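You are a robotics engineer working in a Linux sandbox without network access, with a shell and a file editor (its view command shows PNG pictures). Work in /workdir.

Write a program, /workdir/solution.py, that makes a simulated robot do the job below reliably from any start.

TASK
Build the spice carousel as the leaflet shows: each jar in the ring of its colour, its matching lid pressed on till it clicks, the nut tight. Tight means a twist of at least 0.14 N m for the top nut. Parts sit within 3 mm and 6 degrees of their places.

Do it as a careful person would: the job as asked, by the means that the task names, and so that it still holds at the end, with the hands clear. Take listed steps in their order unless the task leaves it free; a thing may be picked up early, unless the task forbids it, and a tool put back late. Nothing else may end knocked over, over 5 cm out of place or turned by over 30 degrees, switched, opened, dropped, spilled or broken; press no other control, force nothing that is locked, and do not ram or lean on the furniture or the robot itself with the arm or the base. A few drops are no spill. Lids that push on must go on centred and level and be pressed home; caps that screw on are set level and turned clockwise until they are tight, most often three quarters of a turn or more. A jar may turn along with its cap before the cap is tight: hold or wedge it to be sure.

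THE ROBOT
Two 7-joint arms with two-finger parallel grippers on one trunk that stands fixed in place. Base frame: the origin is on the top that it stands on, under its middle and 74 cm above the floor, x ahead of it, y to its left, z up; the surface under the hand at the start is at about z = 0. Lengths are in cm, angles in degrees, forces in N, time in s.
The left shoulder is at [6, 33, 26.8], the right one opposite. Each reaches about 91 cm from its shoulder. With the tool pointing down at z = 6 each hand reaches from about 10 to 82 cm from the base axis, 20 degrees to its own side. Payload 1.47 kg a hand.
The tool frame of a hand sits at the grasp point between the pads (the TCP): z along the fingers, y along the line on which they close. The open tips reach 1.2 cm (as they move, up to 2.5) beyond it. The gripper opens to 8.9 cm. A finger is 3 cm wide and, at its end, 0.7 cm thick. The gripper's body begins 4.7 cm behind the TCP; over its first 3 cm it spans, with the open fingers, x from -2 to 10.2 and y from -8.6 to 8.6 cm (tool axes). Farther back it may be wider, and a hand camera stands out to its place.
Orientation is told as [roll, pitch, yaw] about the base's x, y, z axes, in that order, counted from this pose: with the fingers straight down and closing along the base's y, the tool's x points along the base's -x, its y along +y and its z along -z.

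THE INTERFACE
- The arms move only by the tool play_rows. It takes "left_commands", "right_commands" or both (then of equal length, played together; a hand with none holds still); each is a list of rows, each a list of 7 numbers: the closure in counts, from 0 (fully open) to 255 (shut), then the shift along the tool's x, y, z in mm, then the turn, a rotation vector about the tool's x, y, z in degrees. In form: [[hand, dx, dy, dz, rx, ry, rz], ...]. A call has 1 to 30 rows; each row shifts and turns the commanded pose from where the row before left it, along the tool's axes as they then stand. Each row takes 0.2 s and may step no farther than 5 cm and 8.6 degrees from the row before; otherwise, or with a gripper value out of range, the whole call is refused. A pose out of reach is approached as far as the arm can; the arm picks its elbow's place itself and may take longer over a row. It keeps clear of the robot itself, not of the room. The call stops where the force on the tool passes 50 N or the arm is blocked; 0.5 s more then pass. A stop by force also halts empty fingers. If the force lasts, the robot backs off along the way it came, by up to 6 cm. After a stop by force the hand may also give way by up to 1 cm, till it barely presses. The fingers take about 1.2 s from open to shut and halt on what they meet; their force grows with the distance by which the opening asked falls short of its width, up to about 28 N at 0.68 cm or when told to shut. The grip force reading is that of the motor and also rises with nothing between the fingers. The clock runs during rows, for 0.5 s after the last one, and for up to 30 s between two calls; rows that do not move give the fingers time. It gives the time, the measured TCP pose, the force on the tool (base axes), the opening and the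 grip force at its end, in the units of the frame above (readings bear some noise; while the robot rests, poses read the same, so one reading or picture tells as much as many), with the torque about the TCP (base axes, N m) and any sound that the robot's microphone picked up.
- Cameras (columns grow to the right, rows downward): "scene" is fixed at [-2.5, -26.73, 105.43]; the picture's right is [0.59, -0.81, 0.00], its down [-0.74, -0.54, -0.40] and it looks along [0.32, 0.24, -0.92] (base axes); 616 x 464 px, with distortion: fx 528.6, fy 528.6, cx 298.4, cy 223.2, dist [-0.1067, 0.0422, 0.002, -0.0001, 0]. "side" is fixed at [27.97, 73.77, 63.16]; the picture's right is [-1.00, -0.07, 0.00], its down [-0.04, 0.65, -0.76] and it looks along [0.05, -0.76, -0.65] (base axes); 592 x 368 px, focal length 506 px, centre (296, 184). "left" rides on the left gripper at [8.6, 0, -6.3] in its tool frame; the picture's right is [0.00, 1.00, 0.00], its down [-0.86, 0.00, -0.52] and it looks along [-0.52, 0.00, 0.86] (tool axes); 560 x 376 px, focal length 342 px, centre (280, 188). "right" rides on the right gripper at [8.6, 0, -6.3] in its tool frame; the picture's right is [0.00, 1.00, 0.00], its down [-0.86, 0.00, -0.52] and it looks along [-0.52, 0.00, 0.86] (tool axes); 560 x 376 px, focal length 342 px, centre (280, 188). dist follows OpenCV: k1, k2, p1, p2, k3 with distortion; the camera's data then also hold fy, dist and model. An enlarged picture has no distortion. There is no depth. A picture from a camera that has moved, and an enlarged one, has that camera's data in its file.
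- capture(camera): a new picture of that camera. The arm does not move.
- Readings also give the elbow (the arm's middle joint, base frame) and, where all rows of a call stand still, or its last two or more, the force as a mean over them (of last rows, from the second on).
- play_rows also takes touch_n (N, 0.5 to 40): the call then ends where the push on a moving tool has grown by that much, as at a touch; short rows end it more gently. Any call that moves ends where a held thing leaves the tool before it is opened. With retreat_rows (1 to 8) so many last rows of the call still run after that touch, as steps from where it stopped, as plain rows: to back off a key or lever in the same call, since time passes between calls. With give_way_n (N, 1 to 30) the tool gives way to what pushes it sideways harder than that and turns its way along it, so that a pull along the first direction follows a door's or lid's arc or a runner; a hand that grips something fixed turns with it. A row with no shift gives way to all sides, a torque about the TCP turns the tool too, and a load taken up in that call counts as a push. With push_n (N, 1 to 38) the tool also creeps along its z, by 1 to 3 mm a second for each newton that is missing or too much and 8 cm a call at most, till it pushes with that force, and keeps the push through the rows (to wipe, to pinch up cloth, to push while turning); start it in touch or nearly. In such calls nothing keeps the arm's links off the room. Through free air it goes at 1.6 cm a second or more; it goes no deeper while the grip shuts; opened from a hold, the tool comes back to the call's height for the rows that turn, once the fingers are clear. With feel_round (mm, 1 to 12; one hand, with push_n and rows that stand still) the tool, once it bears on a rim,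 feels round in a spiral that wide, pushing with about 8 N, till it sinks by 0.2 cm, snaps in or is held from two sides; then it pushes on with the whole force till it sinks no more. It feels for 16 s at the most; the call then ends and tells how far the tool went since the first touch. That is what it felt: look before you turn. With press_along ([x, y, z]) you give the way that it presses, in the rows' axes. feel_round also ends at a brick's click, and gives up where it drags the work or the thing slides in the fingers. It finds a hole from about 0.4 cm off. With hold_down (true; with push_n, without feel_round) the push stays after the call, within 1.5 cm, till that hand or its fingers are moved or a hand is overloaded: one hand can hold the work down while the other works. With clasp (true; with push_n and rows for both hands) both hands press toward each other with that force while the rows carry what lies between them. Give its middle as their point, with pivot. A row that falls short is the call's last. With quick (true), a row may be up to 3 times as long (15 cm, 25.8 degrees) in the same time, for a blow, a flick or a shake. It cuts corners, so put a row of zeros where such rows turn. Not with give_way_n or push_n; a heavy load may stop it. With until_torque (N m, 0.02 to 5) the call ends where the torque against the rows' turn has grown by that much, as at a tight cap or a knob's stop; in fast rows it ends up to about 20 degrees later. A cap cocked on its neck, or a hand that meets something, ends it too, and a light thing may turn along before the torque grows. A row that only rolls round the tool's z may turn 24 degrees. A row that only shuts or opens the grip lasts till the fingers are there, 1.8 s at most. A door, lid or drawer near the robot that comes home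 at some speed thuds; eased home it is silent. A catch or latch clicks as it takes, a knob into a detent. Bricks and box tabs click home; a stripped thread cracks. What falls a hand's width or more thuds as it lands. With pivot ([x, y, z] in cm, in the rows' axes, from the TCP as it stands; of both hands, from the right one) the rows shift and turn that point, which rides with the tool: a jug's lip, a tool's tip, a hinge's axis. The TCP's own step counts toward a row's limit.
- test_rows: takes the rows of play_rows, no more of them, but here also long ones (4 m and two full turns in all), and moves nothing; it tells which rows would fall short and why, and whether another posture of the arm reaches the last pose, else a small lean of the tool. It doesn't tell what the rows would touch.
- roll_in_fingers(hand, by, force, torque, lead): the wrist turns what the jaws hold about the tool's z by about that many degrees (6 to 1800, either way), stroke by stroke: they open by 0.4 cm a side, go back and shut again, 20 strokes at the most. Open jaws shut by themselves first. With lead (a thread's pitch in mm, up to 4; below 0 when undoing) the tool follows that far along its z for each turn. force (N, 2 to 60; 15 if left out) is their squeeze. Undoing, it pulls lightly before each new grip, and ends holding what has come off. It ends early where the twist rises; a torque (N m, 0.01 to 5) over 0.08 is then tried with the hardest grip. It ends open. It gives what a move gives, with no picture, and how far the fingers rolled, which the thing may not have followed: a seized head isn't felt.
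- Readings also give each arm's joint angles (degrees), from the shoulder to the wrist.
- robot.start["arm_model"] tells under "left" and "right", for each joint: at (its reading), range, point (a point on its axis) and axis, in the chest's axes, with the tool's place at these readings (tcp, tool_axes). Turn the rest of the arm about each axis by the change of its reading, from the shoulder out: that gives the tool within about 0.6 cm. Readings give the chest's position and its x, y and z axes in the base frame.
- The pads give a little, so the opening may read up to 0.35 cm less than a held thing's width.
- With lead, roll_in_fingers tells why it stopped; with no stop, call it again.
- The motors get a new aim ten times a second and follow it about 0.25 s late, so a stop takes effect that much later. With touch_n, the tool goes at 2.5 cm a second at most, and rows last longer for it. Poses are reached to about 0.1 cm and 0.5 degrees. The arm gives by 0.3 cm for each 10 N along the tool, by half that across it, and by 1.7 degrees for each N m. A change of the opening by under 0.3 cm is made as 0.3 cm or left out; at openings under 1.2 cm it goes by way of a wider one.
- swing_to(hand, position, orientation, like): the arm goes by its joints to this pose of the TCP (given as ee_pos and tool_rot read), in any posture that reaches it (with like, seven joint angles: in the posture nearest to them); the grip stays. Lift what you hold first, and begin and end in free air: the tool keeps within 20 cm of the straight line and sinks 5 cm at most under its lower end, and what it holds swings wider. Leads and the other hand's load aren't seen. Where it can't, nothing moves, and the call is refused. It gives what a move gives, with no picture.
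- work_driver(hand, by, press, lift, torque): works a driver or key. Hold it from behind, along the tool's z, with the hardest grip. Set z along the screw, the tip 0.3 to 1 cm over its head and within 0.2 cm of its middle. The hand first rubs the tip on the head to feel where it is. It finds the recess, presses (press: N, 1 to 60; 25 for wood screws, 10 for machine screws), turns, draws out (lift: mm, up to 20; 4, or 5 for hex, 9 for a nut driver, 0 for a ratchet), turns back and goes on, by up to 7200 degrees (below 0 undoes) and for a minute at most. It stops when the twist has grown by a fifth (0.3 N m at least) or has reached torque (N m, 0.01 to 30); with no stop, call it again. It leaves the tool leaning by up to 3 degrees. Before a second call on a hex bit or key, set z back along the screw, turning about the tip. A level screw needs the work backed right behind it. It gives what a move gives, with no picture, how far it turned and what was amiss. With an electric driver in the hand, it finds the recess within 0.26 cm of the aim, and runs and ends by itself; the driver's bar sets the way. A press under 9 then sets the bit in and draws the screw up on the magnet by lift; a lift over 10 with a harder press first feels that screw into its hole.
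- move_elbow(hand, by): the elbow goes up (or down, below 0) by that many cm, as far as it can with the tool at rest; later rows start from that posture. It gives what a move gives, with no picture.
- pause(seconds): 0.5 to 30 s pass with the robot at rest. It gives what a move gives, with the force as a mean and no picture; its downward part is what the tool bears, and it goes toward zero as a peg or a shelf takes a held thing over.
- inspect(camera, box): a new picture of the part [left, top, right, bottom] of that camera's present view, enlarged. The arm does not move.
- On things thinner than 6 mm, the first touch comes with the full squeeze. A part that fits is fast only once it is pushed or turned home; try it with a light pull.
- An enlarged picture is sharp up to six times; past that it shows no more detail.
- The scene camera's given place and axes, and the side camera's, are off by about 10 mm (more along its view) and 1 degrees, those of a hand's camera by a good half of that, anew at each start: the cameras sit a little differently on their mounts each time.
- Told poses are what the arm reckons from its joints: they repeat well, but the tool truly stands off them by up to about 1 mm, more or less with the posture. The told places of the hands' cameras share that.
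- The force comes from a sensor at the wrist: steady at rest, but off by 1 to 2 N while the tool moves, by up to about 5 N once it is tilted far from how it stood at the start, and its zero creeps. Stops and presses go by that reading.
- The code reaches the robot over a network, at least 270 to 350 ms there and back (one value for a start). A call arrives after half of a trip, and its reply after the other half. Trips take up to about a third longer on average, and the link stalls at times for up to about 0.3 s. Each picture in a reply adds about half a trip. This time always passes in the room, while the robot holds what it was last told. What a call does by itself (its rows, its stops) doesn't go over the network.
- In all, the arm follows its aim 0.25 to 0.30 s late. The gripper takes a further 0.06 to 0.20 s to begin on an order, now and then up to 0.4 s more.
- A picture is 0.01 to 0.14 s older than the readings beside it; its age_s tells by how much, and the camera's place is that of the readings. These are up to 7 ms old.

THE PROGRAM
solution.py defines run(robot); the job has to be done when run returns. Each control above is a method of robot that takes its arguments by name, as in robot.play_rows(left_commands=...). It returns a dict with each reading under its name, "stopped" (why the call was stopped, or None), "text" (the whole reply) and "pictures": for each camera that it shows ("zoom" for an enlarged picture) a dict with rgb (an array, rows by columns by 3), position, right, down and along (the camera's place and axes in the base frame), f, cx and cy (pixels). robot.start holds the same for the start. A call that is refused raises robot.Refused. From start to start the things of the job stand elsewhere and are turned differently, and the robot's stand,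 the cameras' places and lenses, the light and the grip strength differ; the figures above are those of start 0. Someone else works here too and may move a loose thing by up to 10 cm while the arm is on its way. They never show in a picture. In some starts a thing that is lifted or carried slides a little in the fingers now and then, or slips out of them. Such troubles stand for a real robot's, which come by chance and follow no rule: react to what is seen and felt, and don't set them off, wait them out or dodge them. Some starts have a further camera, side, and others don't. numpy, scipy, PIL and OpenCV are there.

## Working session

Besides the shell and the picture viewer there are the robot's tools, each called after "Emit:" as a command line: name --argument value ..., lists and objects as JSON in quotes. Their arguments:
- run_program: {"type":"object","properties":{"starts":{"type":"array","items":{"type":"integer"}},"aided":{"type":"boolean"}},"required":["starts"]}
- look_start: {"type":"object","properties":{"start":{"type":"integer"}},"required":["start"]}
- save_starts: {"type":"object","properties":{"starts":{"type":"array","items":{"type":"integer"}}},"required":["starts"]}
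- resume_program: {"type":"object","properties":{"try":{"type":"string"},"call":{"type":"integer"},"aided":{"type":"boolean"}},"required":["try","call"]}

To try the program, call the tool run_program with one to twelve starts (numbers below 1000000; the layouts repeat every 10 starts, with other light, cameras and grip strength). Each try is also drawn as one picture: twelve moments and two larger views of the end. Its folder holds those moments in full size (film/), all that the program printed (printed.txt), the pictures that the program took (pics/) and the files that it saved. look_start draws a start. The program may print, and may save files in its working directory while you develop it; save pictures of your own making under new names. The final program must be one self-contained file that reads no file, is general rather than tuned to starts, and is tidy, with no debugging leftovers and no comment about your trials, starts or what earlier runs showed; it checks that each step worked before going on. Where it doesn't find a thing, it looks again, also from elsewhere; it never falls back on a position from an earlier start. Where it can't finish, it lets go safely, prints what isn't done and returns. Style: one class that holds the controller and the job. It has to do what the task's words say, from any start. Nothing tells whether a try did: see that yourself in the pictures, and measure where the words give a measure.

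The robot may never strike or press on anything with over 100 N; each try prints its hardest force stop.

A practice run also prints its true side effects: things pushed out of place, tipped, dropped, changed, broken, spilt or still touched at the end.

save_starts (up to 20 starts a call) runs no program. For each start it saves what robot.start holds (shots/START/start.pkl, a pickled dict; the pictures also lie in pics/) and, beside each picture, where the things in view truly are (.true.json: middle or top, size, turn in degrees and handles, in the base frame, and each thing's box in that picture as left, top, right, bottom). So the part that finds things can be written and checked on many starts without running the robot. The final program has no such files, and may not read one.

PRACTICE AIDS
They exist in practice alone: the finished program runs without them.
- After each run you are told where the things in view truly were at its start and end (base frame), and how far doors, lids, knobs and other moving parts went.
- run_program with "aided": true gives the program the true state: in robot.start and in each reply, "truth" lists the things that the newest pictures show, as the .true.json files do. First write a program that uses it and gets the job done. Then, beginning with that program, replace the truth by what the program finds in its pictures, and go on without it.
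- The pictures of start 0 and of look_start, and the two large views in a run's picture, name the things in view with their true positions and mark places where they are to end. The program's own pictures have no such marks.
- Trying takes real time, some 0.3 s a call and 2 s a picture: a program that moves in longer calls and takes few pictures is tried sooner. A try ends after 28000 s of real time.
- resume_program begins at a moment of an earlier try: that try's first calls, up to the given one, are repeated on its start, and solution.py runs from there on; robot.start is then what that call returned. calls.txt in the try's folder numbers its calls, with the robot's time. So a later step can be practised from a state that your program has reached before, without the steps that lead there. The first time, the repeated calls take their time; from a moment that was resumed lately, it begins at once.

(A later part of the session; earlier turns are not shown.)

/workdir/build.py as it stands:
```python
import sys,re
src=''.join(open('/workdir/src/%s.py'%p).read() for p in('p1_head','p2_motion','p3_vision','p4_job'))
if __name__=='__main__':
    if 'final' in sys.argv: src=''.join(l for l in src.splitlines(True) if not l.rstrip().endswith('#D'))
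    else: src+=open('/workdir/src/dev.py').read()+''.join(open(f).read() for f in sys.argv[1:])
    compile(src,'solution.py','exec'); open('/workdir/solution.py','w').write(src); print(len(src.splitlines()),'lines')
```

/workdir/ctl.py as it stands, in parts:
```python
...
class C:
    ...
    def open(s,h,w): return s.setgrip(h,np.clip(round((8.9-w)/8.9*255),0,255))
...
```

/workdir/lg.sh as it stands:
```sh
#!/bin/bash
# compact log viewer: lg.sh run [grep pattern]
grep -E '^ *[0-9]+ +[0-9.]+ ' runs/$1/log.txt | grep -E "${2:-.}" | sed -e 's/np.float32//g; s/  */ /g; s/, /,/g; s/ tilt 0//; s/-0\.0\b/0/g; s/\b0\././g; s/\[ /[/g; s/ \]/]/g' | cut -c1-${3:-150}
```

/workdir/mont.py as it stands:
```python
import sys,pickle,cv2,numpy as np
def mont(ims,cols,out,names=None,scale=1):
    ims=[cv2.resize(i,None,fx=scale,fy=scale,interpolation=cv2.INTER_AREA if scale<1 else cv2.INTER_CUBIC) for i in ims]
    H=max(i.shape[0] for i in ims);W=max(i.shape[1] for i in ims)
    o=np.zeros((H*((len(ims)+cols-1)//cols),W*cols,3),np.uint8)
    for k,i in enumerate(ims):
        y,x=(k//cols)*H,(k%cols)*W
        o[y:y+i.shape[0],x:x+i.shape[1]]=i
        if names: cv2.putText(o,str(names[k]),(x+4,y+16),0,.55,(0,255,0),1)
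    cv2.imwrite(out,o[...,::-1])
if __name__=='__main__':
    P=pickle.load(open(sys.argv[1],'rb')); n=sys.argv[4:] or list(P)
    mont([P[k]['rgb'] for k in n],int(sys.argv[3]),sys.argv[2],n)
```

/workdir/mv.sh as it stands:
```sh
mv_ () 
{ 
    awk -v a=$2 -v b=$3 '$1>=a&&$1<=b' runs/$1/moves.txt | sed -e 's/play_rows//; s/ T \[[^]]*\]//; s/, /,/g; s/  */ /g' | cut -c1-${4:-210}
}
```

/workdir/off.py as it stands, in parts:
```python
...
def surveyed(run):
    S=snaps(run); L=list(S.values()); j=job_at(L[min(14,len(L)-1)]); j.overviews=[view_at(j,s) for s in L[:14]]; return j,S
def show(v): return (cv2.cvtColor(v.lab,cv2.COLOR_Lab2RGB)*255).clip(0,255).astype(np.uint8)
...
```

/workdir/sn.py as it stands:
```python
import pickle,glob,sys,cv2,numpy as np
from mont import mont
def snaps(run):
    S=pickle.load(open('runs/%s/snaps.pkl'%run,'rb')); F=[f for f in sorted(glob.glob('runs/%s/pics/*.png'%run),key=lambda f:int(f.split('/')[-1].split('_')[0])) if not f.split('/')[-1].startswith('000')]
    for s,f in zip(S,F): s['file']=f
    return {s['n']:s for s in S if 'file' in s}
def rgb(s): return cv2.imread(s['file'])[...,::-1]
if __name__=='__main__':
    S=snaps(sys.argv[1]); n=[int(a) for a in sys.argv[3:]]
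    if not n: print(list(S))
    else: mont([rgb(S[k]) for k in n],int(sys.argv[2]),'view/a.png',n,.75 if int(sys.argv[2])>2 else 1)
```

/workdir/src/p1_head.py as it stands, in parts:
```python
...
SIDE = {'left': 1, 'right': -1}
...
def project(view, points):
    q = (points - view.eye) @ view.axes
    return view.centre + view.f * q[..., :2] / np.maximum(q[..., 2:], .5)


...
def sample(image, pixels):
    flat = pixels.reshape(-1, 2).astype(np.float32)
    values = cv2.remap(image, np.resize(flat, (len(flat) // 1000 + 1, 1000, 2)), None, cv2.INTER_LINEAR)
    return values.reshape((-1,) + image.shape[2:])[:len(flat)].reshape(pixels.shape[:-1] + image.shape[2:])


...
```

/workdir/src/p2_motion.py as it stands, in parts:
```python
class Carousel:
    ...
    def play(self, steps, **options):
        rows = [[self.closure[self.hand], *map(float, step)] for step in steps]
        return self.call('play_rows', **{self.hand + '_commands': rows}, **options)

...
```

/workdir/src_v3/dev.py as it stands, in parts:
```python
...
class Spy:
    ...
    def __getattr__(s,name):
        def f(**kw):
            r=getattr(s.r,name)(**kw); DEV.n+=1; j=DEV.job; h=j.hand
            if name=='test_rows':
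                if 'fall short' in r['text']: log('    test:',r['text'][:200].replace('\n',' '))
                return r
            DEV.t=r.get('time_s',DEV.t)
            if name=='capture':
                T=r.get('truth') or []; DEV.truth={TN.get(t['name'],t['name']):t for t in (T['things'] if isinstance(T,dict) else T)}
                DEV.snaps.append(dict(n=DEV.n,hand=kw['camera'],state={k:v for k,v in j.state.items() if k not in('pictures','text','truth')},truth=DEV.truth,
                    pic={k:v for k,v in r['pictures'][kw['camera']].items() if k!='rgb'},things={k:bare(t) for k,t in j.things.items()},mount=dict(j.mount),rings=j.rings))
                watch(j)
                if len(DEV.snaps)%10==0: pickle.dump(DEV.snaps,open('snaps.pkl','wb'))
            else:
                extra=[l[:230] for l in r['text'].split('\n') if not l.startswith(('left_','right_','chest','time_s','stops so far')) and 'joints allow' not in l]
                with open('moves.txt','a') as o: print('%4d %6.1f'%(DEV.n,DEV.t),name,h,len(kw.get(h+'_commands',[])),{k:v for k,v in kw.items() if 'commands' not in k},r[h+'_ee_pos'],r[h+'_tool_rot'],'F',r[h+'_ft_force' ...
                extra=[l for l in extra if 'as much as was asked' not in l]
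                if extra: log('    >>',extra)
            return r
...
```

Emit:
run_program --starts '[0,2,13,37,32,5]'

```text
start 0: the program ran to its end; ended at 1842 s after 786 calls; force stops 0; side effects: none; picture: runs/020_start0/film.png
truly, at the start (base frame, cm): carousel foot middle [39.9, -11.7, 8.4], turned -7.0 degrees; thrust washer middle [24.8, -33.3, 0.9], turned 152.0 degrees; spice turntable middle [41.4, -38.0, 2.4], turned -90.0 degrees; bamboo sleeve middle [16.9, -37.0, 4.2], turned 164.0 degrees; cayenne jar middle [42.0, 15.4, 4.4], turned 90.0 degrees; mace jar middle [33.8, 14.7, 4.4], turned -90.0 degrees; turmeric jar middle [49.5, 5.5, 4.4], turned -97.0 degrees; thyme jar middle [9.4, 23.6, 4.0], turned -93.0 degrees; poppy jar middle [34.8, 7.9, 4.4], turned 1.0 degrees; sumac jar middle [49.9, 11.7, 4.4], turned 83.0 degrees; nigella jar middle [13.3, 4.9, 4.0], turned -7.0 degrees; sesame jar middle [33.8, 0.4, 4.0], turned 113.0 degrees; top nut middle [25.4, -45.5, 2.2], turned -90.0 degrees; red jar lid middle [33.8, 22.3, 1.2], turned -90.0 degrees; orange jar lid middle [49.0, 29.9, 1.2], turned -90.0 degrees; yellow jar lid middle [41.4, 22.3, 1.2], turned -90.0 degrees
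truly, at the end (base frame, cm): carousel foot middle [39.9, -11.7, 8.4], turned -7.0 degrees; thrust washer middle [24.8, -33.3, 0.9], turned 152.0 degrees; spice turntable middle [41.4, -38.0, 2.4], turned -90.0 degrees; bamboo sleeve middle [16.9, -37.0, 4.2], turned 164.0 degrees; cayenne jar middle [42.0, 15.4, 4.4], turned 90.0 degrees; mace jar middle [33.8, 14.7, 4.4], turned -90.0 degrees; turmeric jar middle [49.5, 5.5, 4.4], turned -97.0 degrees; thyme jar middle [9.4, 23.6, 4.0], turned -93.0 degrees; poppy jar middle [34.8, 7.9, 4.4], turned 1.0 degrees; sumac jar middle [49.9, 11.7, 4.4], turned 83.0 degrees; nigella jar middle [13.3, 4.9, 4.0], turned -7.0 degrees; sesame jar middle [33.8, 0.4, 4.0], turned 113.0 degrees; top nut middle [25.4, -45.5, 2.2], turned -90.0 degrees; red jar lid middle [33.8, 22.3, 1.2], turned -90.0 degrees; orange jar lid middle [49.0, 29.9, 1.2], turned -90.0 degrees; yellow jar lid middle [41.4, 22.3, 1.2], turned -90.0 degrees
Not done: washer, turntable, sleeve, nut, red jar, orange jar, yellow jar, green jar, blue jar, purple jar, black jar, white jar, red lid, orange lid, yellow lid, green lid, blue lid, purple lid, black lid, white lid.

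start 2: the program ran to its end; ended at 1771 s after 772 calls; force stops 0; side effects: none; picture: runs/020_start2/film.png
truly, at the start (base frame, cm): carousel foot middle [36.2, -11.8, 8.4], turned 98.0 degrees; thrust washer middle [18.3, -32.5, 0.9], turned -96.0 degrees; spice turntable middle [32.9, -42.3, 2.4], turned -96.0 degrees; bamboo sleeve middle [17.0, -40.6, 4.6], turned -96.0 degrees; cayenne jar middle [36.4, 7.1, 4.4], turned -90.0 degrees; mace jar middle [28.8, 14.7, 4.4], turned -90.0 degrees; turmeric jar middle [42.8, 0.3, 4.0], turned 64.0 degrees; thyme jar middle [12.8, 9.2, 4.0], turned 36.0 degrees; poppy jar middle [28.8, 7.1, 4.4], turned -90.0 degrees; sumac jar middle [44.0, 14.7, 4.4], turned -90.0 degrees; nigella jar middle [21.4, 10.6, 4.4], turned -19.0 degrees; sesame jar middle [37.1, 13.6, 4.4], turned 125.0 degrees; top nut middle [16.2, -48.0, 2.2], turned -96.0 degrees; red jar lid middle [28.8, 22.3, 1.2], turned -90.0 degrees; orange jar lid middle [44.0, 29.9, 1.2], turned -90.0 degrees; yellow jar lid middle [35.3, 22.9, 1.2], turned -157.0 degrees
truly, at the end (base frame, cm): carousel foot middle [36.2, -11.8, 8.4], turned 98.0 degrees; thrust washer middle [18.3, -32.5, 0.9], turned -96.0 degrees; spice turntable middle [32.9, -42.3, 2.4], turned -96.0 degrees; bamboo sleeve middle [17.0, -40.6, 4.6], turned -96.0 degrees; cayenne jar middle [36.4, 7.1, 4.4], turned -90.0 degrees; mace jar middle [28.8, 14.7, 4.4], turned -90.0 degrees; turmeric jar middle [42.8, 0.3, 4.0], turned 64.0 degrees; thyme jar middle [12.6, 17.4, 4.0], turned 40.0 degrees; poppy jar middle [28.8, 7.1, 4.4], turned -90.0 degrees; sumac jar middle [44.0, 14.7, 4.4], turned -90.0 degrees; nigella jar middle [21.4, 10.6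, 4.4], turned -19.0 degrees; sesame jar middle [37.1, 13.6, 4.4], turned 125.0 degrees; top nut middle [16.2, -48.0, 2.2], turned -96.0 degrees; red jar lid middle [28.8, 22.3, 1.2], turned -90.0 degrees; orange jar lid middle [44.0, 29.9, 1.2], turned -90.0 degrees; yellow jar lid middle [35.3, 22.9, 1.2], turned -157.0 degrees
Not done: washer, turntable, sleeve, nut, red jar, orange jar, yellow jar, green jar, blue jar, purple jar, black jar, white jar, red lid, orange lid, yellow lid, green lid, blue lid, purple lid, black lid, white lid.

start 13: the program ran to its end; ended at 1865 s after 843 calls; force stops 0; side effects: none; picture: runs/020_start13/film.png
truly, at the start (base frame, cm): carousel foot middle [39.1, -1.8, 8.4], turned -59.0 degrees; thrust washer middle [23.4, -30.8, 0.9], turned -164.0 degrees; spice turntable middle [40.0, -32.8, 2.4], turned -92.0 degrees; bamboo sleeve middle [13.8, -21.0, 4.2], turned -137.0 degrees; cayenne jar middle [41.4, 17.1, 4.4], turned -90.0 degrees; mace jar middle [33.8, 24.7, 4.4], turned -90.0 degrees; turmeric jar middle [50.1, 17.8, 4.4], turned 171.0 degrees; thyme jar middle [25.9, 19.6, 4.4], turned 120.0 degrees; poppy jar middle [33.8, 17.1, 4.4], turned -90.0 degrees; sumac jar middle [49.0, 24.7, 4.4], turned -90.0 degrees; nigella jar middle [16.0, 17.9, 4.0], turned 111.0 degrees; sesame jar middle [42.8, 25.2, 4.4], turned -75.0 degrees; top nut middle [23.7, -39.6, 2.2], turned -92.0 degrees; red jar lid middle [33.8, 32.3, 1.2], turned -90.0 degrees; orange jar lid middle [49.0, 39.9, 1.2], turned -90.0 degrees; yellow jar lid middle [41.4, 32.3, 1.2], turned -90.0 degrees
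truly, at the end (base frame, cm): carousel foot middle [39.1, -1.8, 8.4], turned -59.0 degrees; thrust washer middle [23.4, -30.8, 0.9], turned -164.0 degrees; spice turntable middle [40.0, -32.8, 2.4], turned -92.0 degrees; bamboo sleeve middle [13.8, -21.0, 4.2], turned -137.0 degrees; cayenne jar middle [41.4, 17.1, 4.4], turned -90.0 degrees; mace jar middle [33.8, 24.7, 4.4], turned -90.0 degrees; turmeric jar middle [50.1, 17.8, 4.4], turned 171.0 degrees; thyme jar middle [25.9, 19.6, 4.4], turned 120.0 degrees; poppy jar middle [33.8, 17.1, 4.4], turned -90.0 degrees; sumac jar middle [49.0, 24.7, 4.4], turned -90.0 degrees; nigella jar middle [16.0, 17.9, 4.0], turned 111.0 degrees; sesame jar middle [42.8, 25.2, 4.4], turned -75.0 degrees; top nut middle [23.7, -39.6, 2.2], turned -92.0 degrees; red jar lid middle [33.8, 32.3, 1.2], turned -90.0 degrees; orange jar lid middle [49.0, 39.9, 1.2], turned -90.0 degrees; yellow jar lid middle [41.4, 32.3, 1.2], turned -90.0 degrees
Not done: washer, turntable, sleeve, nut, red jar, orange jar, yellow jar, green jar, blue jar, purple jar, black jar, white jar, red lid, orange lid, yellow lid, green lid, blue lid, purple lid, black lid, white lid.

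start 37: the program ran to its end; ended at 1891 s after 787 calls; force stops 0; side effects: none; picture: runs/020_start37/film.png
truly, at the start (base frame, cm): carousel foot middle [32.2, -10.3, 8.4], turned 124.0 degrees; thrust washer middle [25.2, -33.5, 0.9], turned 77.0 degrees; spice turntable middle [41.4, -38.0, 2.4], turned -90.0 degrees; bamboo sleeve middle [14.7, -28.1, 4.2], turned 140.0 degrees; cayenne jar middle [41.4, 7.1, 4.4], turned -90.0 degrees; mace jar middle [33.8, 14.7, 4.4], turned -90.0 degrees; turmeric jar middle [49.0, 7.1, 4.4], turned -90.0 degrees; thyme jar middle [25.9, 22.3, 4.4], turned 47.0 degrees; poppy jar middle [34.5, 5.6, 4.4], turned -152.0 degrees; sumac jar middle [49.0, 14.7, 4.4], turned -90.0 degrees; nigella jar middle [12.1, 5.3, 4.0], turned 57.0 degrees; sesame jar middle [41.4, 14.7, 4.4], turned -90.0 degrees; top nut middle [25.4, -45.5, 2.2], turned -90.0 degrees; red jar lid middle [33.8, 22.3, 1.2], turned -90.0 degrees; orange jar lid middle [49.0, 29.9, 1.2], turned -90.0 degrees; yellow jar lid middle [41.4, 22.3, 1.2], turned -90.0 degrees
truly, at the end (base frame, cm): carousel foot middle [32.2, -10.3, 8.4], turned 124.0 degrees; thrust washer middle [25.2, -33.5, 0.9], turned 77.0 degrees; spice turntable middle [41.4, -38.0, 2.4], turned -90.0 degrees; bamboo sleeve middle [14.7, -28.1, 4.2], turned 140.0 degrees; cayenne jar middle [41.4, 7.1, 4.4], turned -90.0 degrees; mace jar middle [33.8, 14.7, 4.4], turned -90.0 degrees; turmeric jar middle [49.0, 7.1, 4.4], turned -90.0 degrees; thyme jar middle [26.0, 22.3, 4.4], turned 47.0 degrees; poppy jar middle [34.5, 5.6, 4.4], turned -152.0 degrees; sumac jar middle [49.0, 14.7, 4.4], turned -90.0 degrees; nigella jar middle [12.1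, 5.3, 4.0], turned 57.0 degrees; sesame jar middle [41.4, 14.7, 4.4], turned -90.0 degrees; top nut middle [25.4, -45.5, 2.2], turned -90.0 degrees; red jar lid middle [33.8, 22.3, 1.2], turned -90.0 degrees; orange jar lid middle [49.0, 29.9, 1.2], turned -90.0 degrees; yellow jar lid middle [41.4, 22.3, 1.2], turned -90.0 degrees
Not done: washer, turntable, sleeve, nut, red jar, orange jar, yellow jar, green jar, blue jar, purple jar, black jar, white jar, red lid, orange lid, yellow lid, green lid, blue lid, purple lid, black lid, white lid.

start 32: the program ran to its end; ended at 1748 s after 773 calls; force stops 0; side effects: none; picture: runs/020_start32/film.png
truly, at the start (base frame, cm): carousel foot middle [36.2, -11.8, 8.4], turned 98.0 degrees; thrust washer middle [18.3, -32.5, 0.9], turned -96.0 degrees; spice turntable middle [32.9, -42.3, 2.4], turned -96.0 degrees; bamboo sleeve middle [17.0, -40.6, 4.6], turned -96.0 degrees; cayenne jar middle [36.4, 7.1, 4.4], turned -90.0 degrees; mace jar middle [28.8, 14.7, 4.4], turned -90.0 degrees; turmeric jar middle [42.8, 0.3, 4.0], turned 64.0 degrees; thyme jar middle [12.8, 9.2, 4.0], turned 36.0 degrees; poppy jar middle [28.8, 7.1, 4.4], turned -90.0 degrees; sumac jar middle [44.0, 14.7, 4.4], turned -90.0 degrees; nigella jar middle [21.4, 10.6, 4.4], turned -19.0 degrees; sesame jar middle [37.1, 13.6, 4.4], turned 125.0 degrees; top nut middle [16.2, -48.0, 2.2], turned -96.0 degrees; red jar lid middle [28.8, 22.3, 1.2], turned -90.0 degrees; orange jar lid middle [44.0, 29.9, 1.2], turned -90.0 degrees; yellow jar lid middle [35.3, 22.9, 1.2], turned -157.0 degrees
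truly, at the end (base frame, cm): carousel foot middle [36.2, -11.8, 8.4], turned 98.0 degrees; thrust washer middle [18.3, -32.5, 0.9], turned -96.0 degrees; spice turntable middle [32.9, -42.3, 2.4], turned -96.0 degrees; bamboo sleeve middle [17.0, -40.6, 4.6], turned -96.0 degrees; cayenne jar middle [36.4, 7.1, 4.4], turned -90.0 degrees; mace jar middle [28.8, 14.7, 4.4], turned -90.0 degrees; turmeric jar middle [42.8, 0.3, 4.0], turned 64.0 degrees; thyme jar middle [12.8, 9.2, 4.0], turned 36.0 degrees; poppy jar middle [28.8, 7.1, 4.4], turned -90.0 degrees; sumac jar middle [44.0, 14.7, 4.4], turned -90.0 degrees; nigella jar middle [21.4, 10.6, 4.4], turned -19.0 degrees; sesame jar middle [37.1, 13.6, 4.4], turned 125.0 degrees; top nut middle [16.2, -48.0, 2.2], turned -96.0 degrees; red jar lid middle [28.8, 22.3, 1.2], turned -90.0 degrees; orange jar lid middle [44.0, 29.9, 1.2], turned -90.0 degrees; yellow jar lid middle [35.3, 22.9, 1.2], turned -157.0 degrees
Not done: washer, turntable, sleeve, nut, red jar, orange jar, yellow jar, green jar, blue jar, purple jar, black jar, white jar, red lid, orange lid, yellow lid, green lid, blue lid, purple lid, black lid, white lid.

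start 5: the program ran to its end; ended at 1816 s after 853 calls; force stops 0; side effects: none; picture: runs/020_start5/film.png
truly, at the start (base frame, cm): carousel foot middle [37.8, -8.6, 8.4], turned 170.0 degrees; thrust washer middle [22.5, -32.9, 0.9], turned -92.0 degrees; spice turntable middle [37.8, -41.8, 2.4], turned -92.0 degrees; bamboo sleeve middle [21.7, -39.6, 4.6], turned -81.0 degrees; cayenne jar middle [41.4, 7.1, 4.4], turned -90.0 degrees; mace jar middle [33.0, 15.8, 4.4], turned -155.0 degrees; turmeric jar middle [49.1, 5.5, 4.4], turned -87.0 degrees; thyme jar middle [25.9, 6.4, 4.4], turned 1.0 degrees; poppy jar middle [32.2, 7.6, 4.4], turned 178.0 degrees; sumac jar middle [48.8, 12.0, 4.4], turned -26.0 degrees; nigella jar middle [17.7, 17.7, 4.0], turned -95.0 degrees; sesame jar middle [41.4, 14.7, 4.4], turned -90.0 degrees; top nut middle [21.5, -48.6, 2.2], turned -92.0 degrees; red jar lid middle [33.8, 22.3, 1.2], turned -90.0 degrees; orange jar lid middle [49.0, 29.9, 1.2], turned -90.0 degrees; yellow jar lid middle [42.4, 22.2, 1.2], turned 125.0 degrees
truly, at the end (base frame, cm): carousel foot middle [37.8, -8.6, 8.4], turned 170.0 degrees; thrust washer middle [22.5, -32.9, 0.9], turned -92.0 degrees; spice turntable middle [37.8, -41.8, 2.4], turned -92.0 degrees; bamboo sleeve middle [21.7, -39.6, 4.6], turned -81.0 degrees; cayenne jar middle [41.4, 7.1, 4.4], turned -90.0 degrees; mace jar middle [33.0, 15.8, 4.4], turned -155.0 degrees; turmeric jar middle [49.1, 5.5, 4.4], turned -87.0 degrees; thyme jar middle [25.9, 6.4, 4.4], turned 1.0 degrees; poppy jar middle [32.2, 7.6, 4.4], turned 178.0 degrees; sumac jar middle [48.8, 12.0, 4.4], turned -26.0 degrees; nigella jar middle [17.7, 17.7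, 4.0], turned -95.0 degrees; sesame jar middle [41.4, 14.7, 4.4], turned -90.0 degrees; top nut middle [21.5, -48.6, 2.2], turned -92.0 degrees; red jar lid middle [33.8, 22.3, 1.2], turned -90.0 degrees; orange jar lid middle [49.0, 29.9, 1.2], turned -90.0 degrees; yellow jar lid middle [42.4, 22.2, 1.2], turned 125.0 degrees
Not done: washer, turntable, sleeve, nut, red jar, orange jar, yellow jar, green jar, blue jar, purple jar, black jar, white jar, red lid, orange lid, yellow lid, green lid, blue lid, purple lid, black lid, white lid.
```

```bash
cd /workdir; python3 build.py >/dev/null; cat runs/020*/log.txt | grep -c 'FAKE ok'; for r in runs/020*; do ./lg.sh ${r#runs/} 'FAKE bad|STUCK|WANDER|TROUBLE|>>' 170 | sed "s/^/${r#runs/020_start} /"; done | head -50; grep -c swing_to runs/020*/moves.txt; cat runs/020*/log.txt | grep -c 'test:'
```

```text
259
0  132 306.1 >> ['the right wrist leant on something,up to 9 N']
0  630 1454.3 >> ["right hand out of reach,approached as far as the arm can: row 2 (row 2: the arm would meet the robot's body; short by .4 cm and .0 degrees)"]
0  643 1482.7 >> ["right hand out of reach,approached as far as the arm can: row 5 (row 5: the arm would meet the robot's body; short by .8 cm and 6.0 degrees)"]
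0  643 1482.7 FAKE bad washer [9.1 -20.5 .] 12.9 a pose was out of reach
13  87 206.0 >> ["left hand out of reach,approached as far as the arm can: row 16 (row 16: the arm would meet the robot's body; short by .4 cm and .0 degrees)"]
13  87 206.0 FAKE bad lid [.9 13.4 .] 20.3 the fingers met something beside the fake lid
13  152 360.8 >> ['the right wrist leant on something,up to 49 N','hardest press of base,trunk or arm so far: 48 N','stopped in row 16 (right hand): the arm was blocked (han
13  152 360.8 FAKE bad lid [5.9 -45.3 .] 12.3 stopped in row 16 (right hand): the arm was blocked (hand on something outside); the commanded pose is now the measured one
13  153 365.5 >> ['the right wrist leant on something,up to 8 N','hardest press of base,trunk or arm so far: 48 N']
13  155 370.2 >> ['hardest press of base,trunk or arm so far: 48 N']
13  157 372.1 >> ['hardest press of base,trunk or arm so far: 48 N']
13  158 377.8 >> ['hardest press of base,trunk or arm so far: 48 N']
13  159 379.6 >> ['hardest press of base,trunk or arm so far: 48 N']
13  160 382.7 >> ['hardest press of base,trunk or arm so far: 48 N']
13  161 384.2 >> ['hardest press of base,trunk or arm so far: 48 N']
13  162 385.5 >> ['hardest press of base,trunk or arm so far: 48 N']
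13  163 387.6 >> ['hardest press of base,trunk or arm so far: 48 N']
13  165 395.1 >> ['hardest press of base,trunk or arm so far: 48 N']
13  166 396.2 >> ['hardest press of base,trunk or arm so far: 48 N']
13  167 400.9 >> ['hardest press of base,trunk or arm so far: 48 N']
13  168 404.6 >> ['hardest press of base,trunk or arm so far: 48 N']
13  169 406.1 >> ['hardest press of base,trunk or arm so far: 48 N']
13  170 408.2 >> ['hardest press of base,trunk or arm so far: 48 N']
13  171 412.5 >> ['hardest press of base,trunk or arm so far: 48 N']
13  173 417.1 >> ['hardest press of base,trunk or arm so far: 48 N']
13  175 419.5 >> ['hardest press of base,trunk or arm so far: 48 N']
13  176 421.2 >> ['hardest press of base,trunk or arm so far: 48 N']
13  177 422.9 >> ['hardest press of base,trunk or arm so far: 48 N']
13  178 426.1 >> ['hardest press of base,trunk or arm so far: 48 N']
13  179 427.6 >> ['hardest press of base,trunk or arm so far: 48 N']
13  180 428.9 >> ['hardest press of base,trunk or arm so far: 48 N']
13  182 435.4 >> ['hardest press of base,trunk or arm so far: 48 N']
13  183 440.2 >> ['hardest press of base,trunk or arm so far: 48 N']
13  184 443.9 >> ['hardest press of base,trunk or arm so far: 48 N']
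13  185 445.4 >> ['hardest press of base,trunk or arm so far: 48 N']
13  186 447.1 >> ['hardest press of base,trunk or arm so far: 48 N']
13  187 450.0 >> ['hardest press of base,trunk or arm so far: 48 N']
13  189 452.8 >> ['hardest press of base,trunk or arm so far: 48 N']
13  190 455.1 >> ['hardest press of base,trunk or arm so far: 48 N']
13  191 456.8 >> ['hardest press of base,trunk or arm so far: 48 N']
13  192 460.2 >> ['hardest press of base,trunk or arm so far: 48 N']
13  193 461.7 >> ['hardest press of base,trunk or arm so far: 48 N']
13  194 463.0 >> ['hardest press of base,trunk or arm so far: 48 N']
13  195 465.1 >> ['hardest press of base,trunk or arm so far: 48 N']
13  197 469.0 >> ['hardest press of base,trunk or arm so far: 48 N']
13  198 473.5 >> ['hardest press of base,trunk or arm so far: 48 N']
13  199 477.2 >> ['hardest press of base,trunk or arm so far: 48 N']
13  200 478.7 >> ['hardest press of base,trunk or arm so far: 48 N']
13  201 480.6 >> ['hardest press of base,trunk or arm so far: 48 N']
13  202 483.4 >> ['hardest press of base,trunk or arm so far: 48 N']
runs/020_start0/moves.txt:2
runs/020_start13/moves.txt:2
runs/020_start2/moves.txt:2
runs/020_start32/moves.txt:1
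runs/020_start37/moves.txt:2
runs/020_start5/moves.txt:2
234
```

```bash
cd /workdir; sed -i "s/if 'as much as was asked' not in l\]/if 'as much as was asked' not in l and 'hardest press' not in l]/; s/'time_s','stops so far'/'time_s','stops so far','hardest press'/" src/dev.py; for r in runs/020*; do ./lg.sh ${r#runs/} 'FAKE bad|STUCK|WANDER|TROUBLE|leant|blocked|heard' 150 | sed "s/^/${r#runs/020_start} /"; done | head -40; . ./mv.sh; mv_ 020_start13 144 155 190 | cut -c1-170; ./lg.sh 020_start13 'PICK' | sed -n '5,9p';  mv_ 020_start0 126 133 190 | cut -c1-170;./lg.sh 020_start0 'PICK|FAKE' | awk '$1>115&&$1<140'
```

```text
0  132 306.1 >> ['the right wrist leant on something,up to 9 N']
0  643 1482.7 FAKE bad washer [9.1 -20.5 .] 12.9 a pose was out of reach
13  87 206.0 FAKE bad lid [.9 13.4 .] 20.3 the fingers met something beside the fake lid
13  152 360.8 >> ['the right wrist leant on something,up to 49 N','hardest press of base,trunk or arm so far: 48 N','stopped in row 16 (right hand): the 
13  152 360.8 FAKE bad lid [5.9 -45.3 .] 12.3 stopped in row 16 (right hand): the arm was blocked (hand on something outside); the commanded pose is now 
13  153 365.5 >> ['the right wrist leant on something,up to 8 N','hardest press of base,trunk or arm so far: 48 N']
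13  303 742.2 >> ['the right wrist leant on something,up to 19 N','hardest press of base,trunk or arm so far: 48 N','stopped in row 19 (right hand): the 
13  303 742.2 FAKE bad nut [9.1 -43.8 .] 11.2 stopped in row 19 (right hand): the arm was blocked; the commanded pose is now the measured one
13  304 746.9 >> ['the right wrist leant on something,up to 7 N','hardest press of base,trunk or arm so far: 48 N']
13  325 798.2 >> ['the right wrist leant on something,up to 50 N','hardest press of base,trunk or arm so far: 50 N','stopped in row 17 (right hand): the 
13  325 798.2 FAKE bad lid [5.8 -44.4 .] 11.4 stopped in row 17 (right hand): the arm was blocked (hand on something outside); the commanded pose is now 
13  326 802.9 >> ['the right wrist leant on something,up to 7 N','hardest press of base,trunk or arm so far: 50 N']
13  487 1102.8 >> ['the right forearm leant on something,up to 39 N','hardest press of base,trunk or arm so far: 50 N','stopped in row 12 (right hand): t
13  487 1102.8 FAKE bad washer [7.4 45.3 .] 12.4 stopped in row 12 (right hand): the arm was blocked (forearm on something outside); the commanded pose i
13  488 1106.5 >> ['the right forearm leant on something,up to 38 N','hardest press of base,trunk or arm so far: 50 N']
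13  490 1110.3 >> ['the right forearm leant on something,up to 50 N','hardest press of base,trunk or arm so far: 50 N','stopped in row 12 (right hand): t
13  490 1110.3 FAKE bad lid [7.2 43.5 .] 10.5 stopped in row 12 (right hand): the arm was blocked (forearm on something outside); the commanded pose is n
13  491 1113.2 >> ['the right forearm leant on something,up to 17 N','hardest press of base,trunk or arm so far: 50 N']
13  493 1116.9 >> ['the right forearm leant on something,up to 34 N','hardest press of base,trunk or arm so far: 50 N','stopped in row 12 (right hand): t
13  493 1116.9 FAKE bad sleeve [9.3 42.8 .] 10.3 stopped in row 12 (right hand): the arm was blocked (forearm on something outside); the commanded pose i
13  494 1119.8 >> ['the right forearm leant on something,up to 18 N','hardest press of base,trunk or arm so far: 50 N']
13  497 1126.9 >> ['the right forearm leant on something,up to 29 N','hardest press of base,trunk or arm so far: 50 N','stopped in row 20 (right hand): t
13  497 1126.9 FAKE bad lid [7.6 -43.4 .] 10.6 stopped in row 20 (right hand): the arm was blocked; the commanded pose is now the measured one
13  498 1131.8 >> ['the right forearm leant on something,up to 13 N','hardest press of base,trunk or arm so far: 50 N']
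13  500 1135.5 >> ['the right forearm leant on something,up to 32 N','hardest press of base,trunk or arm so far: 50 N','stopped in row 12 (right hand): t
13  500 1135.5 FAKE bad lid [.7 42.5 .] 10.9 stopped in row 12 (right hand): the arm was blocked (forearm on something outside); the commanded pose is no
13  501 1138.9 >> ['the right forearm leant on something,up to 23 N','hardest press of base,trunk or arm so far: 50 N']
13  503 1142.6 >> ['the right forearm leant on something,up to 42 N','hardest press of base,trunk or arm so far: 50 N','stopped in row 12 (right hand): t
13  503 1142.6 FAKE bad washer [17.3 47.9 .] 18.8 stopped in row 12 (right hand): the arm was blocked (forearm on something outside); the commanded pose 
13  504 1145.7 >> ['the right forearm leant on something,up to 34 N','hardest press of base,trunk or arm so far: 50 N']
13  509 1154.0 >> ['the right forearm leant on something,up to 57 N','hardest press of base,trunk or arm so far: 50 N','stopped in row 5 (right hand): th
13  509 1154.0 FAKE bad washer [7.9 -50.5 .] 17.6 stopped in row 5 (right hand): the arm was blocked; the commanded pose is now the measured one
13  510 1157.8 >> ['the right forearm leant on something,up to 7 N','hardest press of base,trunk or arm so far: 50 N']
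13  513 1163.7 >> ['the right forearm leant on something,up to 44 N','hardest press of base,trunk or arm so far: 50 N','stopped in row 12 (right hand): t
13  513 1163.7 FAKE bad lid [11.6 -42. .] 10.6 stopped in row 12 (right hand): the arm was blocked; the commanded pose is now the measured one
13  514 1168.8 >> ['the right forearm leant on something,up to 21 N','hardest press of base,trunk or arm so far: 50 N']
13  519 1177.3 >> ['the right forearm leant on something,up to 65 N','hardest press of base,trunk or arm so far: 53 N','stopped in row 4 (right hand): th
13  519 1177.3 FAKE bad washer [15.3 -43.7 .] 14.2 stopped in row 4 (right hand): the arm was blocked (forearm on something outside); the commanded pose 
13  520 1180.9 >> ['the right forearm leant on something,up to 15 N','hardest press of base,trunk or arm so far: 53 N']
13  522 1184.7 >> ['the right forearm leant on something,up to 36 N','hardest press of base,trunk or arm so far: 53 N','stopped in row 12 (right hand): t
 144 340.3 right 12 {} [16.58,0.81,18.22] [-0.2,-33.2,-146.6] F [0.5,0.7,-0.2] op 2.51 0.0 J [15,6,48,120,12,84,27] []
 145 345.0 right 19 {'touch_n': 4} [16.63,0.86,9.19] [0.3,-32.9,-146.9] F [0.6,0.2,0.3] op 2.51 0.1 J [19,18,46,126,5,70,30] []
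 146 348.7 right 14 {'touch_n': 3} [16.6,0.83,7.14] [0.3,-32.8,-146.9] F [0.3,0.3,-0.2] op 2.51 0.1 J [20,21,44,127,3,66,31] []
 147 350.2 right 1 {} [16.61,0.83,7.15] [0.3,-32.8,-146.9] F [-0.2,0.3,-0.2] op 4.0 0.1 J [20,21,44,127,3,66,31] []
 148 352.3 right 5 {} [24.89,6.32,22.5] [0.3,-32.7,-146.8] F [0.1,0.3,-0.4] op 4.0 0.1 J [20,24,45,94,0,96,33] []
 149 354.8 right 8 {} [39.24,-1.77,23.98] [0.2,-0.2,157.3] F [0.3,-0.1,-0.2] op 4.0 0.1 J [6,-3,36,118,2,65,64] []
 151 356.8 right 1 {} [39.2,-1.73,23.99] [0.2,-0.2,157.5] F [0.3,0.1,0.0] op 5.81 0.0 J [6,-4,36,118,2,65,64] []
 152 360.8 right 16 {} [15.91,-54.45,22.57] [-0.3,-29.6,113.0] F [0.0,0.4,-0.2] op 5.81 0.1 J [-32,-23,-31,136,-6,94,11] ['the right wrist leant on something,up to 49 N',
 153 365.5 right 15 {} [39.24,-1.92,23.96] [0.0,0.0,-168.0] F [0.0,0.2,-0.1] op 5.81 0.1 J [14,-4,29,118,2,65,30] ['the right wrist leant on something,up to 8 N','hardest
 155 370.2 right 13 {} [29.99,-54.87,29.95] [-0.1,0.1,-120.0] F [0.6,-0.1,-0.2] op 5.81 0.0 J [2,-38,-33,132,-20,81,-82] ['hardest press of base,trunk or arm so far: 48 N
 90 211.8 PICK fake jar left 0 162 rise .0 cost 2.4 [12.16 4.85 .]
 104 244.1 PICK fake lid left 0 97 rise .0 cost .5 [18.01 -6.05 .]
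 118 277.3 PICK fake jar left 0 175 rise .0 cost 2.6 [10.81 6.97 .]
 135 319.4 PICK fake sleeve right -33 -148 rise .0 cost 3.1 [2. -19.74 .]
 150 354.8 PICK fake lid right -33 -261 rise .0 cost 5.5 [5.87 -45.32 .]
 126 295.4 right 6 {} [32.51,-6.17,22.46] [0.3,-32.5,170.3] F [-0.1,0.4,-0.7] op 5.8 0.1 J [-19,2,52,117,19,87,37] []
 127 297.7 right 7 {} [39.85,-11.62,23.97] [0.1,-0.2,134.1] F [-0.1,0.3,0.2] op 5.8 0.1 J [-28,-24,53,128,20,68,61] []
 129 299.3 right 1 {} [39.86,-11.63,23.96] [0.1,-0.2,133.7] F [-0.3,0.1,0.0] op 6.41 0.0 J [-28,-24,53,128,21,68,61] []
 131 303.5 right 14 {} [10.5,-58.1,22.89] [-0.2,0.1,99.9] F [0.1,0.1,0.1] op 6.41 0.1 J [-59,-47,-17,154,-13,73,13] []
 132 306.1 right 8 {} [10.01,-56.1,12.34] [0.0,-34.1,100.0] F [1.1,0.7,0.5] op 6.41 0.0 J [-54,-8,-26,143,-3,78,3] ['the right wrist leant on something,up to 9 N']
 133 311.8 right 24 {'touch_n': 4} [8.8,-49.7,2.72] [0.1,-34.1,100.0] F [0.9,0.2,0.0] op 6.41 0.1 J [-53,-2,-27,160,-1,56,1] []
 126 295.4 FAKE ok lid [1.9 -42.1 .] 10.0
 128 297.7 PICK fake washer right -34 -260 rise .0 cost 1.2 [8.81 -49.22 .]
```

```bash
cd /workdir; for r in runs/020*; do echo $r $(grep -c leant $r/log.txt) $(grep -c 'FAKE ok' $r/log.txt) $(grep -c 'FAKE bad' $r/log.txt); done; grep -l leant runs/01[4-8]*/log.txt; . ./mv.sh; mv_ 020_start13 478 490 175; ls runs/020_start13/film; python3 - <<'EOF'
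import cv2,numpy as np
a=[cv2.imread(f'shots/{s}/pics/000_scene.png') for s in (13,0)]
cv2.imwrite('view/a.png',np.hstack([cv2.resize(x,(616,464)) for x in a]))
EOF
```

```text
runs/020_start0 1 45 1
runs/020_start13 27 39 16
runs/020_start2 0 41 2
runs/020_start32 0 44 0
runs/020_start37 0 46 0
runs/020_start5 0 44 2
runs/015_start2/log.txt
 478 1082.0 right 2 {} [15.97,4.58,4.01] [0.3,0.0,-25.0] F [0.4,-0.1,-0.4] op 4.51 0.0 J [169,-69,-92,139,-78,73,-29] ['hardest press of base,trunk or arm so far: 50 N']
 480 1085.9 right 13 {} [16.04,0.54,12.5] [-0.1,0.1,-31.5] F [0.8,0.1,-0.4] op 4.51 0.0 J [157,-69,-74,144,-65,82,-26] ['hardest press of base,trunk or arm so far: 50 N']
 481 1090.6 right 19 {'touch_n': 4} [16.03,0.53,3.39] [0.2,-0.2,-31.6] F [0.5,-0.4,-0.4] op 4.51 0.1 J [161,-69,-91,147,-79,72,-22] ['hardest press of base,trunk or arm so far
 482 1093.2 right 14 {'touch_n': 3} [16.01,0.55,2.38] [0.2,-0.1,-31.6] F [0.7,-0.1,0.0] op 4.51 0.0 J [162,-70,-93,147,-81,71,-22] ['hardest press of base,trunk or arm so far:
 483 1094.7 right 1 {} [16.0,0.55,2.38] [0.3,-0.2,-31.6] F [0.5,-0.1,-0.4] op 5.81 0.0 J [162,-69,-93,147,-81,71,-22] ['hardest press of base,trunk or arm so far: 50 N']
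 484 1096.6 right 5 {} [15.86,0.4,22.53] [0.4,0.0,-31.6] F [0.4,0.1,-0.5] op 5.81 0.0 J [157,-66,-59,136,-52,92,-28] ['hardest press of base,trunk or arm so far: 50 N']
 485 1099.2 right 8 {} [39.27,-1.84,24.02] [0.2,0.0,-89.7] F [0.3,0.1,-0.6] op 5.81 0.1 J [145,-59,-72,114,-55,92,-6] ['hardest press of base,trunk or arm so far: 50 N']
 487 1102.8 right 13 {} [31.89,-43.13,28.56] [0.0,-0.1,-110.7] F [0.7,0.2,-0.5] op 5.81 0.1 J [80,-91,-41,134,-52,124,-24] ['the right forearm leant on something,up to 39 N','
 488 1106.5 right 10 {} [39.56,-2.07,24.16] [0.1,0.3,-47.4] F [0.4,0.1,-0.4] op 5.81 0.1 J [149,-69,-68,112,-62,100,-44] ['the right forearm leant on something,up to 38 N','ha
 490 1110.3 right 13 {} [32.03,-42.84,28.64] [0.3,-0.3,-101.1] F [0.3,0.1,-0.7] op 5.81 0.1 J [82,-92,-40,134,-52,125,-32] ['the right forearm leant on something,up to 50 N','
00_0s.png
01_57s.png
02_108s.png
03_178s.png
04_284s.png
05_445s.png
06_618s.png
07_853s.png
08_1059s.png
09_1303s.png
10_1527s.png
11_1865s.png
```

View /workdir/runs/020_start13/film.png

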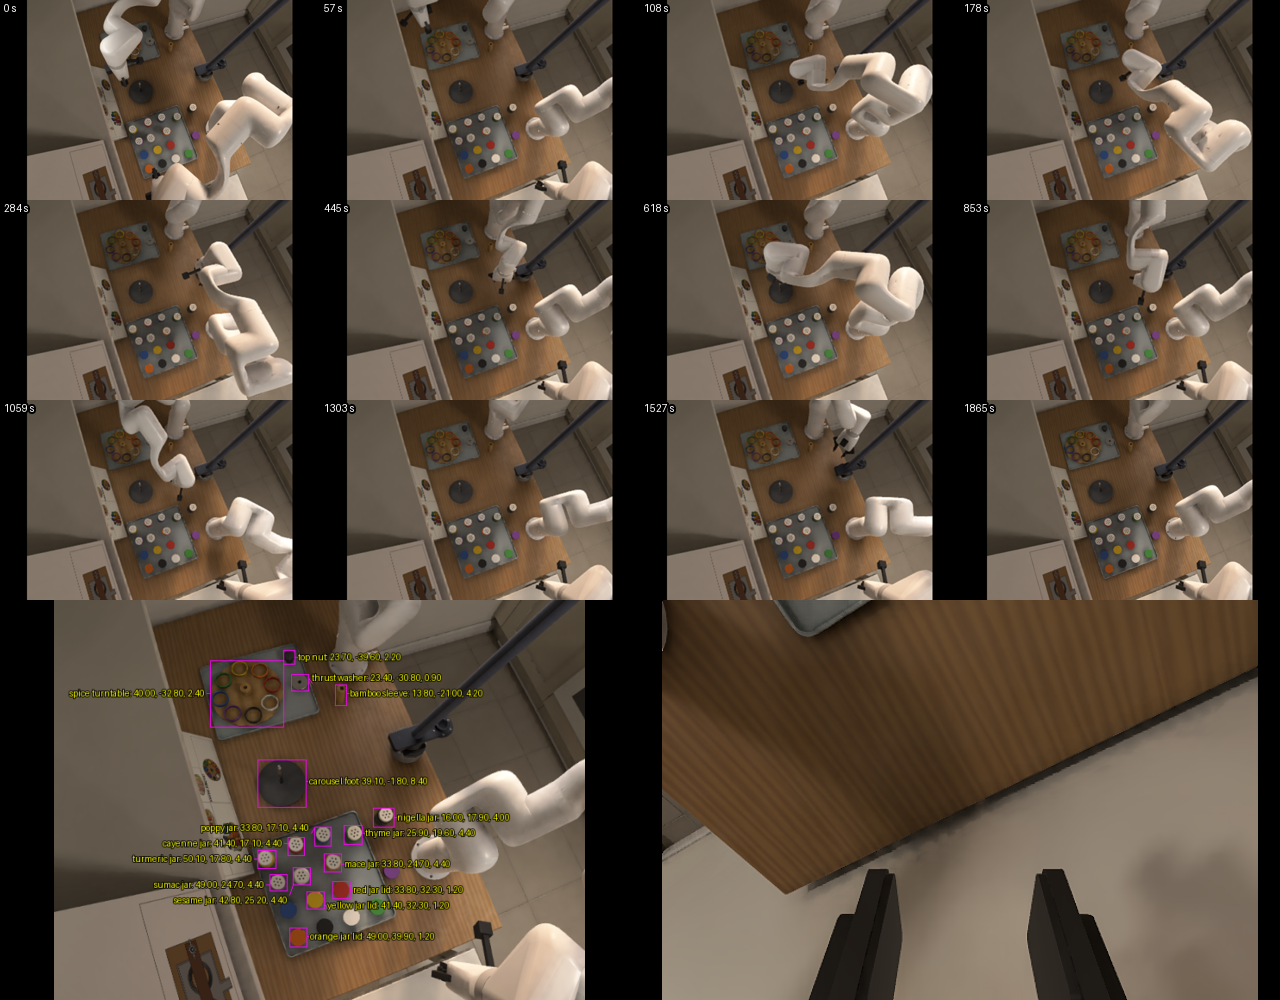

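```bash
cd /workdir; cat > t25.py <<'EOF'
from off import *
import glob,re
tiles=[]
for k in range(30,40):
    j,S=surveyed('018_start%d'%k)
    cells=np.stack(np.meshgrid(np.arange(-20,70,.5),np.arange(-95,95,.5)),-1); P=np.insert(cells,2,0,-1); acc=0; n=1e-6
    for v in j.overviews:
        px=project(v,P); front=((P-v.eye)@v.axes)[...,2]>1; w=(sample(v.clear,px)>.9)*front; acc=acc+sample(show(v).astype(np.float32),px)*w[...,None]; n=n+w
    im=(acc/n[...,None]).astype(np.uint8).copy()
    for y in (-70,70): cv2.line(im,(0,(y+95)*2),(20,(y+95)*2),(255,0,0))
    tiles.append(im)
cv2.imwrite('view/a.png',cv2.resize(np.vstack([np.hstack(tiles[:5]),np.hstack(tiles[5:])])[...,::-1],None,fx=1.3,fy=1.3))
for pat in ('runs/018*','runs/020*'):
  for hand in SIDE:
    J=np.array([eval(re.search(r' J (\[[^\]]*\])',l).group(1)) for r in glob.glob(pat) for l in open(r+'/moves.txt') if l.split()[3]==hand and int(l.split()[0])>32])
    print(pat,hand,'J1',np.percentile(J[:,0],[0,1,50,99,100]),'J2',np.percentile(J[:,1],[0,1,50,99,100]),'J3',np.percentile(J[:,2],[0,1,50,99,100]))
EOF
python3 t25.py; awk '$4=="right"' runs/020_start13/moves.txt | awk '$1>326&&$1<480' | sed -e 's/ F \[.* J / J /; s/play_rows//; s/, /,/g; s/\[.hardest.*//' | awk 'NR%4==0' | cut -c1-120
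```

```text
runs/018* left J1 [-120.    -59.96   40.    160.96  174.  ] J2 [-114.  -84.   13.   68.  101.] J3 [-149. -115.    9.  102.  157.]
runs/018* right J1 [-86.   -64.    -7.   168.44 174.  ] J2 [-104.    -79.88  -16.     43.88   53.  ] J3 [-121.   -118.44   24.     66.44   70.  ]
runs/020* left J1 [-172.   -146.34   -9.    140.    173.  ] J2 [-108.    -93.    -26.     82.51  101.  ] J3 [-109.    -83.34   22.    150.    159.  ]
runs/020* right J1 [-89. -68.  37. 163. 176.] J2 [-104.  -96.  -27.   24.   90.] J3 [-161.   -110.85   -7.     78.7   114.  ]
 351  825.6  right 17 {} [-3.11,-19.52,22.51] [0.1,-20.4,-53.0] J [59,-72,45,150,27,108,-50] 
 355  833.7  right 2 {} [0.13,-23.65,9.73] [0.0,-19.9,-53.1] J [101,-58,29,177,20,79,-21] 
 360  849.8  right 14 {'touch_n': 3} [16.45,1.16,7.04] [0.3,-20.0,-121.6] J [60,9,11,133,3,58,11] 
 365  856.9  right 1 {} [39.26,-1.7,23.97] [-0.2,0.3,-131.1] J [43,-3,0,118,0,64,-6] 
 369  867.7  right 1 {} [7.59,-9.19,3.33] [-0.3,-20.3,-177.6] J [63,-14,13,169,40,37,39] 
 374  881.2  right 14 {'touch_n': 3} [16.39,0.59,2.83] [-0.2,-20.2,-176.7] J [54,9,11,145,26,40,40] 
 379  892.4  right 13 {} [29.89,-54.87,29.94] [-0.1,0.0,-120.2] J [14,-44,-40,132,-27,85,-75] 
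 401  947.2  right 11 {'touch_n': 4} [2.45,-16.63,8.13] [-0.2,-32.7,-155.2] J [37,-36,39,170,44,76,15] 
 406  955.8  right 12 {} [16.58,0.83,18.15] [-0.3,-32.6,-156.5] J [27,2,34,124,18,82,30] 
 410  967.6  right 5 {} [25.89,4.49,22.44] [-0.8,-32.7,-156.3] J [26,16,30,100,10,93,32] 
 447 1025.5  right 1 {} [30.0,-55.02,30.01] [-0.3,-0.1,-119.9] J [3,-38,-34,132,-20,82,-82] 
 461 1044.6  right 22 {'touch_n': 4} [6.1,-21.53,2.53] [-0.2,-17.0,-56.6] J [143,-65,-71,181,-66,81,19] 
 466 1054.3  right 17 {} [16.12,0.75,12.53] [0.1,-17.0,-116.7] J [163,-31,-86,133,-28,70,33] 
 470 1065.0  right 5 {} [18.91,6.01,22.55] [-0.5,-16.5,-116.6] J [173,-43,-83,111,-33,92,38] 
 475 1074.2  right 4 {} [16.13,4.61,12.25] [0.2,-0.1,-25.1] J [166,-67,-78,137,-66,81,-32] 
```

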